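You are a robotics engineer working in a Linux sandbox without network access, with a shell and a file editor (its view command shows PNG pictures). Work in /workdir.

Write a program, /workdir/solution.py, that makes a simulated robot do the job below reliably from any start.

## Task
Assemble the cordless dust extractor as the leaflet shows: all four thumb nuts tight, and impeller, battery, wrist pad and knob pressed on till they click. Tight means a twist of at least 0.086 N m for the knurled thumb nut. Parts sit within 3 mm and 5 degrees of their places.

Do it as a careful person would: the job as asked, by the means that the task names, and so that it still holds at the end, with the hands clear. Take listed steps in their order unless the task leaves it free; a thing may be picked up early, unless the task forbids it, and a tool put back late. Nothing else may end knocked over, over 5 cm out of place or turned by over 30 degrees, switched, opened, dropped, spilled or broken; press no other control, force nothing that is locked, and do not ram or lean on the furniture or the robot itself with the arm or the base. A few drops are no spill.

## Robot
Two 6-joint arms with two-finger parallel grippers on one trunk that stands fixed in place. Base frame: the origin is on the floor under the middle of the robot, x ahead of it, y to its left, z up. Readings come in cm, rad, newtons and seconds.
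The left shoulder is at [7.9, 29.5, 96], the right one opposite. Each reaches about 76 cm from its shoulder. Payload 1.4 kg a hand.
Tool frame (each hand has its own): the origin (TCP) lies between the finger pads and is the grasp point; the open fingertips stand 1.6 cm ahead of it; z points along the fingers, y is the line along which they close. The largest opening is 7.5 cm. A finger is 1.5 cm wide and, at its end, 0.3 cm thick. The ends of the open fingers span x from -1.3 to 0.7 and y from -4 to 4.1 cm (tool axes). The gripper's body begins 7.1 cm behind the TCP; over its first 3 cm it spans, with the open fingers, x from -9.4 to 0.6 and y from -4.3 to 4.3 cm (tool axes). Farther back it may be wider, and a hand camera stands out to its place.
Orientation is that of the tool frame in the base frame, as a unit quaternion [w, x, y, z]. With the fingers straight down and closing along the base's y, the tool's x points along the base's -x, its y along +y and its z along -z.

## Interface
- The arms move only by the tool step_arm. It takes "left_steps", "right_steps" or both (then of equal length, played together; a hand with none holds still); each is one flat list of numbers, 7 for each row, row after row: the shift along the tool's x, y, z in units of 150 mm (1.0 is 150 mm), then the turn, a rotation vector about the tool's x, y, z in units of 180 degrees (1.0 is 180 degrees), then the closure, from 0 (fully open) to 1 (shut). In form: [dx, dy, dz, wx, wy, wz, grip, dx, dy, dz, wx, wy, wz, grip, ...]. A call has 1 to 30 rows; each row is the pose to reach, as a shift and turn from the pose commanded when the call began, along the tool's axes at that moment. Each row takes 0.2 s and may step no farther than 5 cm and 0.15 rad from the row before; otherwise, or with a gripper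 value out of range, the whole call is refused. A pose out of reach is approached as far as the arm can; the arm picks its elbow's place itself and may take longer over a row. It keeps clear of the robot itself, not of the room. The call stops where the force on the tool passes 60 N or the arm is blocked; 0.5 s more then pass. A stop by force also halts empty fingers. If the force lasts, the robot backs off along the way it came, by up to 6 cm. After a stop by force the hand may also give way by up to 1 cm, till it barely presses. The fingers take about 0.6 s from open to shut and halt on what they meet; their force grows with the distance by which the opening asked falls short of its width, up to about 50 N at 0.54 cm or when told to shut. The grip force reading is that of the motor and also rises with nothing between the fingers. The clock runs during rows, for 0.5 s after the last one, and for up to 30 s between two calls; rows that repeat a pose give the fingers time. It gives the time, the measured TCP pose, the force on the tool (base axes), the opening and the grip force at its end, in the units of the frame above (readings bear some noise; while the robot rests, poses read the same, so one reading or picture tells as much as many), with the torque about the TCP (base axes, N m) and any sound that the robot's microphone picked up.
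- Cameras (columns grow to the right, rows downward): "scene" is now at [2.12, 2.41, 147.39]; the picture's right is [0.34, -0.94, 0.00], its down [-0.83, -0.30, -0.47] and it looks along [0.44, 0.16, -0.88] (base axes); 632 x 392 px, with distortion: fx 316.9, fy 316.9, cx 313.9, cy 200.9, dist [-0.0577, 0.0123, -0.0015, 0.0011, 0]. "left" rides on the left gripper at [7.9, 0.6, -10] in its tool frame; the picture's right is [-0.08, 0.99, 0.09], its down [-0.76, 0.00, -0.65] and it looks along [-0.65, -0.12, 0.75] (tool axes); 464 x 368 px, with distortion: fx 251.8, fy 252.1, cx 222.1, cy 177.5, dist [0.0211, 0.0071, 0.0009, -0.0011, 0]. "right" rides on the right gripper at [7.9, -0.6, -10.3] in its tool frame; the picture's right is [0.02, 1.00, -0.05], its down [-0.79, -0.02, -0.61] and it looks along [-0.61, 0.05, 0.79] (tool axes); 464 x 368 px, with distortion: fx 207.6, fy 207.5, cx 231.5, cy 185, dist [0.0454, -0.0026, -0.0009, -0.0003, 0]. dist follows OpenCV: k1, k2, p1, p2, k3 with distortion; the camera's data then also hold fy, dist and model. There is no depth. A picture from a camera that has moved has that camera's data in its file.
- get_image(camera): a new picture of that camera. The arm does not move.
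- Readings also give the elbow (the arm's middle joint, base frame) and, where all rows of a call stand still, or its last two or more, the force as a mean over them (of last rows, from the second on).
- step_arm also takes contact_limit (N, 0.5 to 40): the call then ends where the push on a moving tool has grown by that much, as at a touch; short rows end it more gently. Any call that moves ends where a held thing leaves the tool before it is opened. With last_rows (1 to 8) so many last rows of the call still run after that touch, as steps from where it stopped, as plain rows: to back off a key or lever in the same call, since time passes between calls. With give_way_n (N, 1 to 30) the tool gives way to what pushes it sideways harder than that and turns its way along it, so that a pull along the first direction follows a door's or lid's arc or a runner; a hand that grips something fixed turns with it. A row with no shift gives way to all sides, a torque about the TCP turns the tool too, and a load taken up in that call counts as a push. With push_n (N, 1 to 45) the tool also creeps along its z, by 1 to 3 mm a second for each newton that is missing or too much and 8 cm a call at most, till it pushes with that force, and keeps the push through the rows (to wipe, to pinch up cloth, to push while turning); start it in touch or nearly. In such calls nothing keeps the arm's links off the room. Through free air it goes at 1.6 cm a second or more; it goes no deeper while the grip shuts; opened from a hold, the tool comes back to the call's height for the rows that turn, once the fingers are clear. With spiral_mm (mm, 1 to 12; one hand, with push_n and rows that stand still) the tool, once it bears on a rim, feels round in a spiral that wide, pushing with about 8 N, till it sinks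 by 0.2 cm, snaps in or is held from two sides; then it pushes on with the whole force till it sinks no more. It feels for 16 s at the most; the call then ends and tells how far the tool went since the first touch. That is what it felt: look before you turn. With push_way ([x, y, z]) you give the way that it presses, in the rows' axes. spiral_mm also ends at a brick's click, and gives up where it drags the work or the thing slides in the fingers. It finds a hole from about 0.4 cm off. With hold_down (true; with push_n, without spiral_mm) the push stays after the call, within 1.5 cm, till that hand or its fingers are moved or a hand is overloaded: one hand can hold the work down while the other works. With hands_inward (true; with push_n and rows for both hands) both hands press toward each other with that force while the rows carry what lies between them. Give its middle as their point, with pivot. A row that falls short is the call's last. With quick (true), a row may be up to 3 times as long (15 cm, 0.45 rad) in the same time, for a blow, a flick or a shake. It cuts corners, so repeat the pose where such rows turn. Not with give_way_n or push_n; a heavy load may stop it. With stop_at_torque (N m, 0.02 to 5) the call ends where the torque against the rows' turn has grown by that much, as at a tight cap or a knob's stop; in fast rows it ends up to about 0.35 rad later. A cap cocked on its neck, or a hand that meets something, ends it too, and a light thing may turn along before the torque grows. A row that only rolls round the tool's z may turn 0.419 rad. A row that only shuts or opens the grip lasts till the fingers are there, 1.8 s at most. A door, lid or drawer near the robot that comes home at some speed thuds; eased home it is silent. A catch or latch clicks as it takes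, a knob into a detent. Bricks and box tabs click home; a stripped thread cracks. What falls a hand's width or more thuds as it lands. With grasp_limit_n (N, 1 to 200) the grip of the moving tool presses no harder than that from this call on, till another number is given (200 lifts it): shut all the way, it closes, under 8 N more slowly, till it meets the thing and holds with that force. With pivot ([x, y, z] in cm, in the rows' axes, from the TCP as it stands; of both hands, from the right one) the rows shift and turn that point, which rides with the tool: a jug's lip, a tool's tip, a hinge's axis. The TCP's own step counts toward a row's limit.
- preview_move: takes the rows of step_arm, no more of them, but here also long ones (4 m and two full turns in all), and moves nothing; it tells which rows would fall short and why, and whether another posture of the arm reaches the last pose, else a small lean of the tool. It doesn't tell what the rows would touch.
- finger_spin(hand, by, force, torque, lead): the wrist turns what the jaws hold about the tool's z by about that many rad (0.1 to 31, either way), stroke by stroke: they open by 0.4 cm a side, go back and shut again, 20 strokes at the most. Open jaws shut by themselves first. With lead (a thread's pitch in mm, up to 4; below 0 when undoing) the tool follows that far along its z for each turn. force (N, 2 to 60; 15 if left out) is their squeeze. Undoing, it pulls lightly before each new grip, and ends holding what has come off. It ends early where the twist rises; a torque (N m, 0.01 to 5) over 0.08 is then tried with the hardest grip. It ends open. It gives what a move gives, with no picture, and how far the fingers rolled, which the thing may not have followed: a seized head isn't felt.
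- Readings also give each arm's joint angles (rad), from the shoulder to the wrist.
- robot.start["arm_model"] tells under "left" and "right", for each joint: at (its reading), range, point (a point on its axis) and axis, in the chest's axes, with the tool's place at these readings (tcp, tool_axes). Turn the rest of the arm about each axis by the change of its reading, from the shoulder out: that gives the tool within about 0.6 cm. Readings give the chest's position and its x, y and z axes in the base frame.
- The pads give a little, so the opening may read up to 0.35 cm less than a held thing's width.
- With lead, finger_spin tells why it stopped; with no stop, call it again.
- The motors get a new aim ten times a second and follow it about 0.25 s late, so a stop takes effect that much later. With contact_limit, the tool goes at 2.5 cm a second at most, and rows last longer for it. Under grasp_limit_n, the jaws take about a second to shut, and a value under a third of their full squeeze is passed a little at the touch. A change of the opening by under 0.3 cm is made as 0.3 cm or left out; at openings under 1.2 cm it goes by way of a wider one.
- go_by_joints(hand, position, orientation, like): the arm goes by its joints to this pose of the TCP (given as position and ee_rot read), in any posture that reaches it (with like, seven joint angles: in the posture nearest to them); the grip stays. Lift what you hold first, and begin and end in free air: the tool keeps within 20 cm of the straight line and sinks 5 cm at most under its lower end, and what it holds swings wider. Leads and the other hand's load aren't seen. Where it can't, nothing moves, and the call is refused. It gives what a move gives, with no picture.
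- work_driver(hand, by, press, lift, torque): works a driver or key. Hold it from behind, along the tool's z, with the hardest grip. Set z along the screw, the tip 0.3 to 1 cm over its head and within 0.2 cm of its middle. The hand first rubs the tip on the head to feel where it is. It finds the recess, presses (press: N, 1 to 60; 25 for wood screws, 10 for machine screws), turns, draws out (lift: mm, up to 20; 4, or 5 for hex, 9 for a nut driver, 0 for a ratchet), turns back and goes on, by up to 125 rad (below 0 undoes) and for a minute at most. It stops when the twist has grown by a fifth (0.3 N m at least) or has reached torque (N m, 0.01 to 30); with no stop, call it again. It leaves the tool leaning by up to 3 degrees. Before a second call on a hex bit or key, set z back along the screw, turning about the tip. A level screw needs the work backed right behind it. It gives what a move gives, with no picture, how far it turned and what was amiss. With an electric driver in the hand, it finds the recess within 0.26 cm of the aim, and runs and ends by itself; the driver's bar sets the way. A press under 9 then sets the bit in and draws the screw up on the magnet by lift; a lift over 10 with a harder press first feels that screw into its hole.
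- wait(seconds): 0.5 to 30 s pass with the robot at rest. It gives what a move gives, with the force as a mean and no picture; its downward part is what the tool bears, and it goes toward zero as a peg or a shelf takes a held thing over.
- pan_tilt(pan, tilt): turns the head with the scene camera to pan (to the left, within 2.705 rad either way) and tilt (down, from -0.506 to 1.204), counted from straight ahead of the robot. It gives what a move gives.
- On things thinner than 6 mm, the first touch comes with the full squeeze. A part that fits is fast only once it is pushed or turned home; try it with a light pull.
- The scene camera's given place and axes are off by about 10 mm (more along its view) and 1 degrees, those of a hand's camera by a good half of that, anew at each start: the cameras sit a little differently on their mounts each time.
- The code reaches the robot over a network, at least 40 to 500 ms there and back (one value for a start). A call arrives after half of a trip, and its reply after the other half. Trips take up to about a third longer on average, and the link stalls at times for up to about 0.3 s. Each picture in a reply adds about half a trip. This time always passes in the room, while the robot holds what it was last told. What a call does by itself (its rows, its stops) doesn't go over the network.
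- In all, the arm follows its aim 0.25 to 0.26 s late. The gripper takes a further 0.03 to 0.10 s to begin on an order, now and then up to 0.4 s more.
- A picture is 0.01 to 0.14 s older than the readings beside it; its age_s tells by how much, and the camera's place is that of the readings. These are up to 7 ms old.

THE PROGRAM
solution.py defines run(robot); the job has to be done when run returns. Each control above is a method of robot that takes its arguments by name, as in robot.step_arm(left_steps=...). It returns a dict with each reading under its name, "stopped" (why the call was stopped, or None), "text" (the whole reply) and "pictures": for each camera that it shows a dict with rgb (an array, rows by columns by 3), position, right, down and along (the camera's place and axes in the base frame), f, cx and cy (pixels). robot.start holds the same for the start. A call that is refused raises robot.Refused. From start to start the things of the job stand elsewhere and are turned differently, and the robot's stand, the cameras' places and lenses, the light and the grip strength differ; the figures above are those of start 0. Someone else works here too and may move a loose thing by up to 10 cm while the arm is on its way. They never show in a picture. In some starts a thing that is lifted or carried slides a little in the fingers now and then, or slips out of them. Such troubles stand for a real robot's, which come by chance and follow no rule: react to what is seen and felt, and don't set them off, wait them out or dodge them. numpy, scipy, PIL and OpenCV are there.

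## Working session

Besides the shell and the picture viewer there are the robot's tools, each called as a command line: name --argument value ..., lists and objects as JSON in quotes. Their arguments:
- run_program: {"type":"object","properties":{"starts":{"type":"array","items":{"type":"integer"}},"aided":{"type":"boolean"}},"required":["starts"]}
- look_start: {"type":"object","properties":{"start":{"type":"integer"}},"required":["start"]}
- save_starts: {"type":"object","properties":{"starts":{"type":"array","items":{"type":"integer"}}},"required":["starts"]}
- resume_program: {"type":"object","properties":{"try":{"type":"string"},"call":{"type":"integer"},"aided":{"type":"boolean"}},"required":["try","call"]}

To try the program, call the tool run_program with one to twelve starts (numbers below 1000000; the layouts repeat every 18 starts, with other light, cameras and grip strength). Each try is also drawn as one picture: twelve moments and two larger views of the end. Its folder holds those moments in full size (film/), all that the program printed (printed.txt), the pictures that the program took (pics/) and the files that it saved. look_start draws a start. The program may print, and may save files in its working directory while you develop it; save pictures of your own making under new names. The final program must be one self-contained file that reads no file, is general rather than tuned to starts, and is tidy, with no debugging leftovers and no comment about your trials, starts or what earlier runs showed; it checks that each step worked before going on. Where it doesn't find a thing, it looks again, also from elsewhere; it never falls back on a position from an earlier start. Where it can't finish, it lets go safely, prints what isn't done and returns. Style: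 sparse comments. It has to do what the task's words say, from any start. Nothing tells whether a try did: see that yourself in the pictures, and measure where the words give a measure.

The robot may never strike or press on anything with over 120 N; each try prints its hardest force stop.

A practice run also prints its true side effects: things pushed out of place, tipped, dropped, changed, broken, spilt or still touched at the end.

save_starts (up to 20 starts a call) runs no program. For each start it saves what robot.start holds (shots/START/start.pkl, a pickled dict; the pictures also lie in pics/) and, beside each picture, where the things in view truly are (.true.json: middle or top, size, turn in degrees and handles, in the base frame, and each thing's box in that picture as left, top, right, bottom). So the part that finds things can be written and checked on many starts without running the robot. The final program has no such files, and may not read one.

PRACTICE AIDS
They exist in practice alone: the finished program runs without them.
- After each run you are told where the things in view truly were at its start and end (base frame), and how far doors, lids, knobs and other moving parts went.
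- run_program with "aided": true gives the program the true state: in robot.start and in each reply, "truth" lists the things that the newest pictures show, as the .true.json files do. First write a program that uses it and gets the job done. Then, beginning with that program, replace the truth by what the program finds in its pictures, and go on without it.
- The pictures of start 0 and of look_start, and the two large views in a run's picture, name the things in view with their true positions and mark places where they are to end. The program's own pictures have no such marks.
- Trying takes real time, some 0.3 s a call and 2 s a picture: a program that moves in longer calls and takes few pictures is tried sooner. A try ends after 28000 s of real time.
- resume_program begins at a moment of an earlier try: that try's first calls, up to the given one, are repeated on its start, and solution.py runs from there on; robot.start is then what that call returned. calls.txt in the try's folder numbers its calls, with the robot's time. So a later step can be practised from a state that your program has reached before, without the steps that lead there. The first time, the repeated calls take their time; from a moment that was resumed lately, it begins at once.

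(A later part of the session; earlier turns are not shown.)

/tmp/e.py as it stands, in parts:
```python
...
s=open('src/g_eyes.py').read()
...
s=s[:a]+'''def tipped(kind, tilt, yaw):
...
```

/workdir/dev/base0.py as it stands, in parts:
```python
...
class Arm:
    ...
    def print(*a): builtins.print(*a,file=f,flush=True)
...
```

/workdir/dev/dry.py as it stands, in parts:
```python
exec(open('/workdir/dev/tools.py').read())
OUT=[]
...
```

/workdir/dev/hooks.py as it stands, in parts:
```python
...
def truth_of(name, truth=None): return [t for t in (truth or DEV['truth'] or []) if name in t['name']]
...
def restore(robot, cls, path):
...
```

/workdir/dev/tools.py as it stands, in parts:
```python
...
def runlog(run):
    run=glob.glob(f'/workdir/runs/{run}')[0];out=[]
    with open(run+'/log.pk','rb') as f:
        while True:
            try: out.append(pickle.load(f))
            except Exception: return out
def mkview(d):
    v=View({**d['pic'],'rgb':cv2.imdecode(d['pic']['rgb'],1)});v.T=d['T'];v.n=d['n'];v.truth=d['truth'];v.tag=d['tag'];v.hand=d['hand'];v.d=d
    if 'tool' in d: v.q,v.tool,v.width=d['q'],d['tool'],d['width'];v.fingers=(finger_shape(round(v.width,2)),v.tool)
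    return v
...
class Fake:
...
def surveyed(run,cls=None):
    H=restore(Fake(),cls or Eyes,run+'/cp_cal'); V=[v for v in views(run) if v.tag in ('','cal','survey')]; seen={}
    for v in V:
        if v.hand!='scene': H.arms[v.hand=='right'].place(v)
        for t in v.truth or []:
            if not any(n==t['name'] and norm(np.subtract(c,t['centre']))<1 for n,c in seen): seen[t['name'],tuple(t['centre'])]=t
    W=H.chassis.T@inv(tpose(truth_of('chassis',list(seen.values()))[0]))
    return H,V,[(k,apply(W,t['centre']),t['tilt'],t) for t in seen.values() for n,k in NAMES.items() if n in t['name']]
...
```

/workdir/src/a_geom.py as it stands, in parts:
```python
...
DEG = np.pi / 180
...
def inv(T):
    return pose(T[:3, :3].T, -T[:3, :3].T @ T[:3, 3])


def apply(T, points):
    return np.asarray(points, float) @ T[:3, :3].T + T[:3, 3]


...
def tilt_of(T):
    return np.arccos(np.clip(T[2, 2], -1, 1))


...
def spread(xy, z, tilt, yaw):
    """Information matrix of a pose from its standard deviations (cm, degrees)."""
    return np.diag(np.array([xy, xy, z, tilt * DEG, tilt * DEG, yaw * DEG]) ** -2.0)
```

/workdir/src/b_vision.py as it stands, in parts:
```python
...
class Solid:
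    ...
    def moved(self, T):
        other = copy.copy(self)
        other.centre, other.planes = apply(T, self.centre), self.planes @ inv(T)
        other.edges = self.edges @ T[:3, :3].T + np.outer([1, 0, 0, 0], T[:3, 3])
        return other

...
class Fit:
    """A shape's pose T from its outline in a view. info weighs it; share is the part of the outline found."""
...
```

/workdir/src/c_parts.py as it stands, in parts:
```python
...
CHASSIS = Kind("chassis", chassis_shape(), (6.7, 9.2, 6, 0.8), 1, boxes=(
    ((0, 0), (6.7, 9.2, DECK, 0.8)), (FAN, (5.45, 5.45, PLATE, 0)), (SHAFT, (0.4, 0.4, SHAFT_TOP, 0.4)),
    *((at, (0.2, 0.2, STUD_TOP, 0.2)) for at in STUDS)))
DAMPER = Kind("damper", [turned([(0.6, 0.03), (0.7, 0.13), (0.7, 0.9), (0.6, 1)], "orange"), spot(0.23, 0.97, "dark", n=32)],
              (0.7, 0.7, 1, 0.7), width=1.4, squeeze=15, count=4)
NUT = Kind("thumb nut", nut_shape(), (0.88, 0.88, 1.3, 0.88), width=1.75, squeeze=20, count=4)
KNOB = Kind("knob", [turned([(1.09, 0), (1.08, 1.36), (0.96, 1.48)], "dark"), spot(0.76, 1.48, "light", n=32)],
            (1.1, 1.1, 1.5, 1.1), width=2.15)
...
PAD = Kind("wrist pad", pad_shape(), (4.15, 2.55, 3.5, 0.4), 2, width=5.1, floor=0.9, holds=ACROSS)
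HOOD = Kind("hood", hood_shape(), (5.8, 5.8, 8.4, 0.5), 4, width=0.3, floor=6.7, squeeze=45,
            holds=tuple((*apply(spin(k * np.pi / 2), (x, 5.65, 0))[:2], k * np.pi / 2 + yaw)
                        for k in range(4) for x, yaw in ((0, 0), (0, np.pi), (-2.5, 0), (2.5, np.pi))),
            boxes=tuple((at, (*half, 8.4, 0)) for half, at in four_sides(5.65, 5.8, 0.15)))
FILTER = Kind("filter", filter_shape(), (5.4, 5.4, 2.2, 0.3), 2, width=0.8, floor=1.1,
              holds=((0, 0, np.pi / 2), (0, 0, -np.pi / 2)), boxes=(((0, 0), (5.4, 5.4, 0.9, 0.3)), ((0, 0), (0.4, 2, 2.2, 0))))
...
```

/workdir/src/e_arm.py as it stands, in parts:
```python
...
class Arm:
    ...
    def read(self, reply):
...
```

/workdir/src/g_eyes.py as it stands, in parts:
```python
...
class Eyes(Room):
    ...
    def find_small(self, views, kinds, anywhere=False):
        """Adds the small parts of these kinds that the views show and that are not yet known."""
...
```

View /workdir/v/a.png

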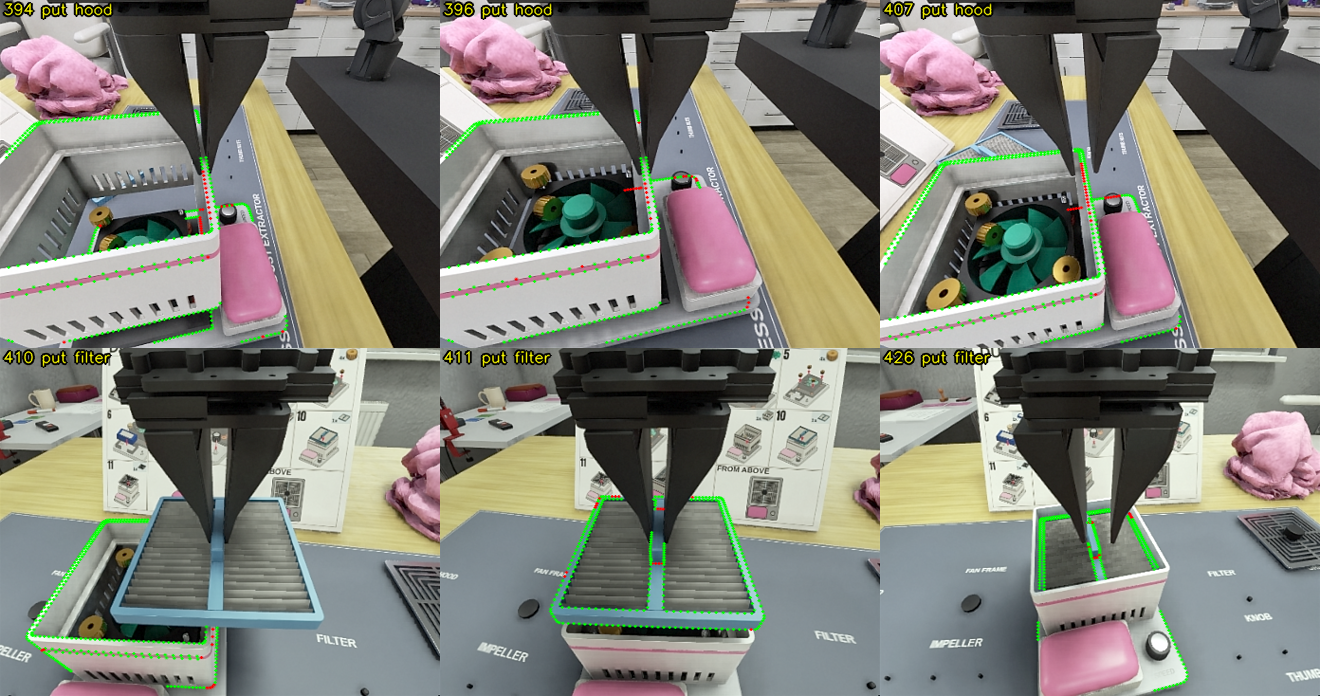

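```bash
cd /workdir && cat > /tmp/t5.py <<'E'
exec(open('/workdir/dev/tools.py').read())
def say(*a): pass
L=runlog('018_start11')
for cp,ns,K,name,basename in(('s13',range(394,407),HOOD,'hood','chassis'),('s14',[411,412,413,416,417,418,420,421,433,434,435,436,437,438,451,452,453,454],FILTER,'filter','hood')):
    H=restore(Fake(),Job,'018_start11/cp_'+cp)
    for n in ns:
        v=[mkview(d) for d in L if d['kind']=='view' and d['n']==n][0]; F=[d for d in L if d['kind']=='fit' and d['n']==n and d['name']==name]
        if not F: continue
        P=F[0]['T']; tb,tp=truth_of(basename,v.truth),truth_of(name,v.truth)
        if not tb or not tp: continue
        true=np.subtract(tp[0]['centre'],tb[0]['centre'])[:2]; out=[]
        fitted=[t for t in H.things if t.seat is not None]; base=[t for t in H.things if t.kind.name==basename][0]
        for group in([base],[t for t in fitted if t.kind in(CHASSIS,PAD,KNOB,HOOD,NUT)],[t for t in fitted if t.kind is not DAMPER]):
            shape=[s.moved(t.seat) for t in group for s in t.kind.shape]
            oth=[v.fingers,(K.shape,P)]+[t.body for t in fitted if t not in group]
            f=Fit(v,shape,H.chassis.T,spread(.5,.05,.12,1.5),oth,(6,4,2,2))
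            est=(apply(P,[0,0,K.size[2]/2])-(f.T@base.seat)[:3,3])[:2]
            out.append('%.2f %3d %s'%(f.share,f.count,((est-true)*10).round(1)))
        print(n,' | '.join(out))
E
python3 /tmp/t5.py
```

```text
394 0.82  72 [-0.7  1.6] | 0.93 175 [-0.5  1.5] | 0.86 295 [-0.6  1.5]
395 0.91  52 [-0.6  0.7] | 0.90 160 [-0.1  0.6] | 0.69 298 [-0.3  0.4]
396 0.90  64 [-0.3  1.3] | 0.93 188 [-0.   1.2] | 0.69 329 [-0.3  0.9]
398 0.81  64 [0. 1.] | 0.86 191 [0.4 0.8] | 0.74 344 [0.1 0.6]
399 0.70  53 [-0.9  0.7] | 0.81 149 [-0.4  0.5] | 0.69 309 [-0.7  0.3]
400 0.88  52 [-0.8  0.9] | 0.91 178 [-0.4  0.7] | 0.71 325 [-0.7  0.5]
401 0.90  53 [-0.8  1. ] | 0.89 160 [-0.3  0.8] | 0.71 310 [-0.6  0.7]
403 0.89  56 [-0.7  1.1] | 0.91 158 [-0.2  1. ] | 0.72 320 [-0.6  0.8]
404 0.89  50 [-0.3  0.9] | 0.93 163 [0.2 0.8] | 0.72 304 [-0.2  0.6]
405 0.91  51 [-0.6  1.4] | 0.93 175 [-0.2  1.2] | 0.72 316 [-0.4  1.1]
411 0.33  20 [-4.3 -0.5] | 0.90 179 [-0.3 -0.2] | 0.78 180 [-0.3 -0.3]
412 0.93  99 [ 0.6 -0.5] | 0.92 176 [ 0.4 -0.5] | 0.90 176 [ 0.4 -0.5]
413 0.72  44 [ 2.1 -1.2] | 0.86 105 [ 1.  -0.6] | 0.86 105 [ 1.  -0.6]
416 0.34  19 [-4.6 -1.2] | 0.78  94 [-0.7  0.1] | 0.78  94 [-0.7  0.1]
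418 0.32  18 [-3.4  0.7] | 0.81  99 [ 0.4 -0.9] | 0.81  99 [ 0.4 -0.9]
420 0.16   9 [-3.5 -0.7] | 0.86 102 [-0.2  0.2] | 0.86 102 [-0.2  0.2]
421 0.25  14 [-5.  1.] | 0.84  92 [-0.6  0.1] | 0.84  92 [-0.6  0.1]
433 0.64 169 [-7.  -2.2] | 0.84 288 [-1.4 -1.2] | 0.84 288 [-1.4 -1.2]
434 0.67 178 [-6.9 -1.2] | 0.85 293 [-1.2 -0.2] | 0.85 293 [-1.2 -0.2]
436 0.77  82 [-0.  -2.7] | 0.87 178 [-1.3 -0.3] | 0.80 180 [-1.3 -0.3]
437 0.30  18 [-0.6  0.3] | 0.83 104 [-0.7  0.4] | 0.83 104 [-0.7  0.4]
438 0.30  17 [-5.2 -1.5] | 0.80  97 [-0.9 -0.2] | 0.80  97 [-0.9 -0.2]
451 0.66 176 [-5.4 -1.3] | 0.87 297 [ 0.3 -0.2] | 0.87 297 [ 0.3 -0.2]
452 0.93 254 [-0.4 -0.3] | 0.87 298 [-0.5 -0.4] | 0.87 298 [-0.5 -0.4]
454 0.90  95 [-0.9  0.5] | 0.87 174 [-1.5 -0. ] | 0.81 176 [-1.5  0. ]
```

```bash
cd /workdir && cat > /tmp/t6.py <<'E'
exec(open('/workdir/dev/tools.py').read())
def say(*a): pass
R={0:'017_start0',1:'017_start19',2:'017_start20',3:'016_start21',4:'017_start22',5:'016_start23',6:'017_start24',7:'016_start25',8:'017_start8',10:'016_start28',12:'017_start12',13:'017_start31',14:'017_start32',15:'016_start33',16:'017_start34',11:None}
out={}
for n,run in R.items():
    if run:
        H,V,tr=surveyed(run); H.things=[t for t in H.things if not t.kind.small]; H.find_small([v for v in V if v.hand!='scene'],[DAMPER,NUT,KNOB])
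    else: H=restore(Fake(),Job,'018_start11/cp_s00')
    out[n]=[(t.kind.name,inv(H.board.T)@t.T) for t in H.things if t.kind is KNOB or t.kind.small and tilt_of(t.T)>.3]
    print(n,[(k[-4:],T[:3,3].round(1).tolist(),round(tilt_of(T)/DEG),round(np.arctan2(T[1,2],T[0,2])/DEG)) for k,T in out[n]])
pickle.dump(out,open('/workdir/dev/extras.pkl','wb'))
E
python3 /tmp/t6.py
```

```text
0 [('knob', [-3.5, -11.0, 0.9], 0, -9), (' nut', [-15.5, -3.6, 0.9], 90, -168)]
1 [('knob', [-5.9, -15.1, 0.9], 0, 95)]
2 [('knob', [-12.8, 10.4, 0.9], 0, -63)]Traceback (most recent call last):
  File "/tmp/t6.py", line 7, in <module>
    H,V,tr=surveyed(run); H.things=[t for t in H.things if not t.kind.small]; H.find_small([v for v in V if v.hand!='scene'],[DAMPER,NUT,KNOB])
           ~~~~~~~~^^^^^
  File "<string>", line 102, in surveyed
  File "<string>", line 46, in restore
FileNotFoundError: [Errno 2] No such file or directory: '/workdir/runs/016_start21/cp_cal.pkl'
```

```bash
cd /workdir && ls runs/016*/cp_cal.pkl | tr '\n' ' '; sed -i 's/^for n,run in R.items():/for n,run in R.items():\n    if run and not os.path.exists(f"runs\/{run}\/cp_cal.pkl"): continue/' /tmp/t6.py; python3 /tmp/t6.py; tail -3 runs/016_start21/out.txt | cut -c1-200
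```

```text
0 [('knob', [-3.5, -11.0, 0.9], 0, -9), (' nut', [-15.5, -3.6, 0.9], 90, -168)]
1 [('knob', [-5.9, -15.1, 0.9], 0, 95)]
2 [('knob', [-12.8, 10.4, 0.9], 0, -63)]
4 [('knob', [-16.1, -18.6, 0.0], 0, -42)]
6 [('knob', [-15.0, -18.2, 1.1], 90, 179)]
8 [('knob', [-9.9, -16.1, 0.9], 0, 76)]
12 [('knob', [-16.1, -19.1, 0.0], 0, 60)]
13 [('knob', [-4.2, -38.4, 0.9], 0, 54), (' nut', [-16.0, -4.6, 0.9], 90, -176)]
14 [(' nut', [-15.1, 12.0, 0.3], 33, -178)]
16 [('knob', [-13.0, -2.1, 0.9], 0, 69), (' nut', [-15.4, -19.6, 0.9], 90, -177)]
11 [('knob', [-13.5, -14.9, 0.9], 0, -97)]
   5.7 []ls: cannot access 'runs/016*/cp_cal.pkl': No such file or directory
```

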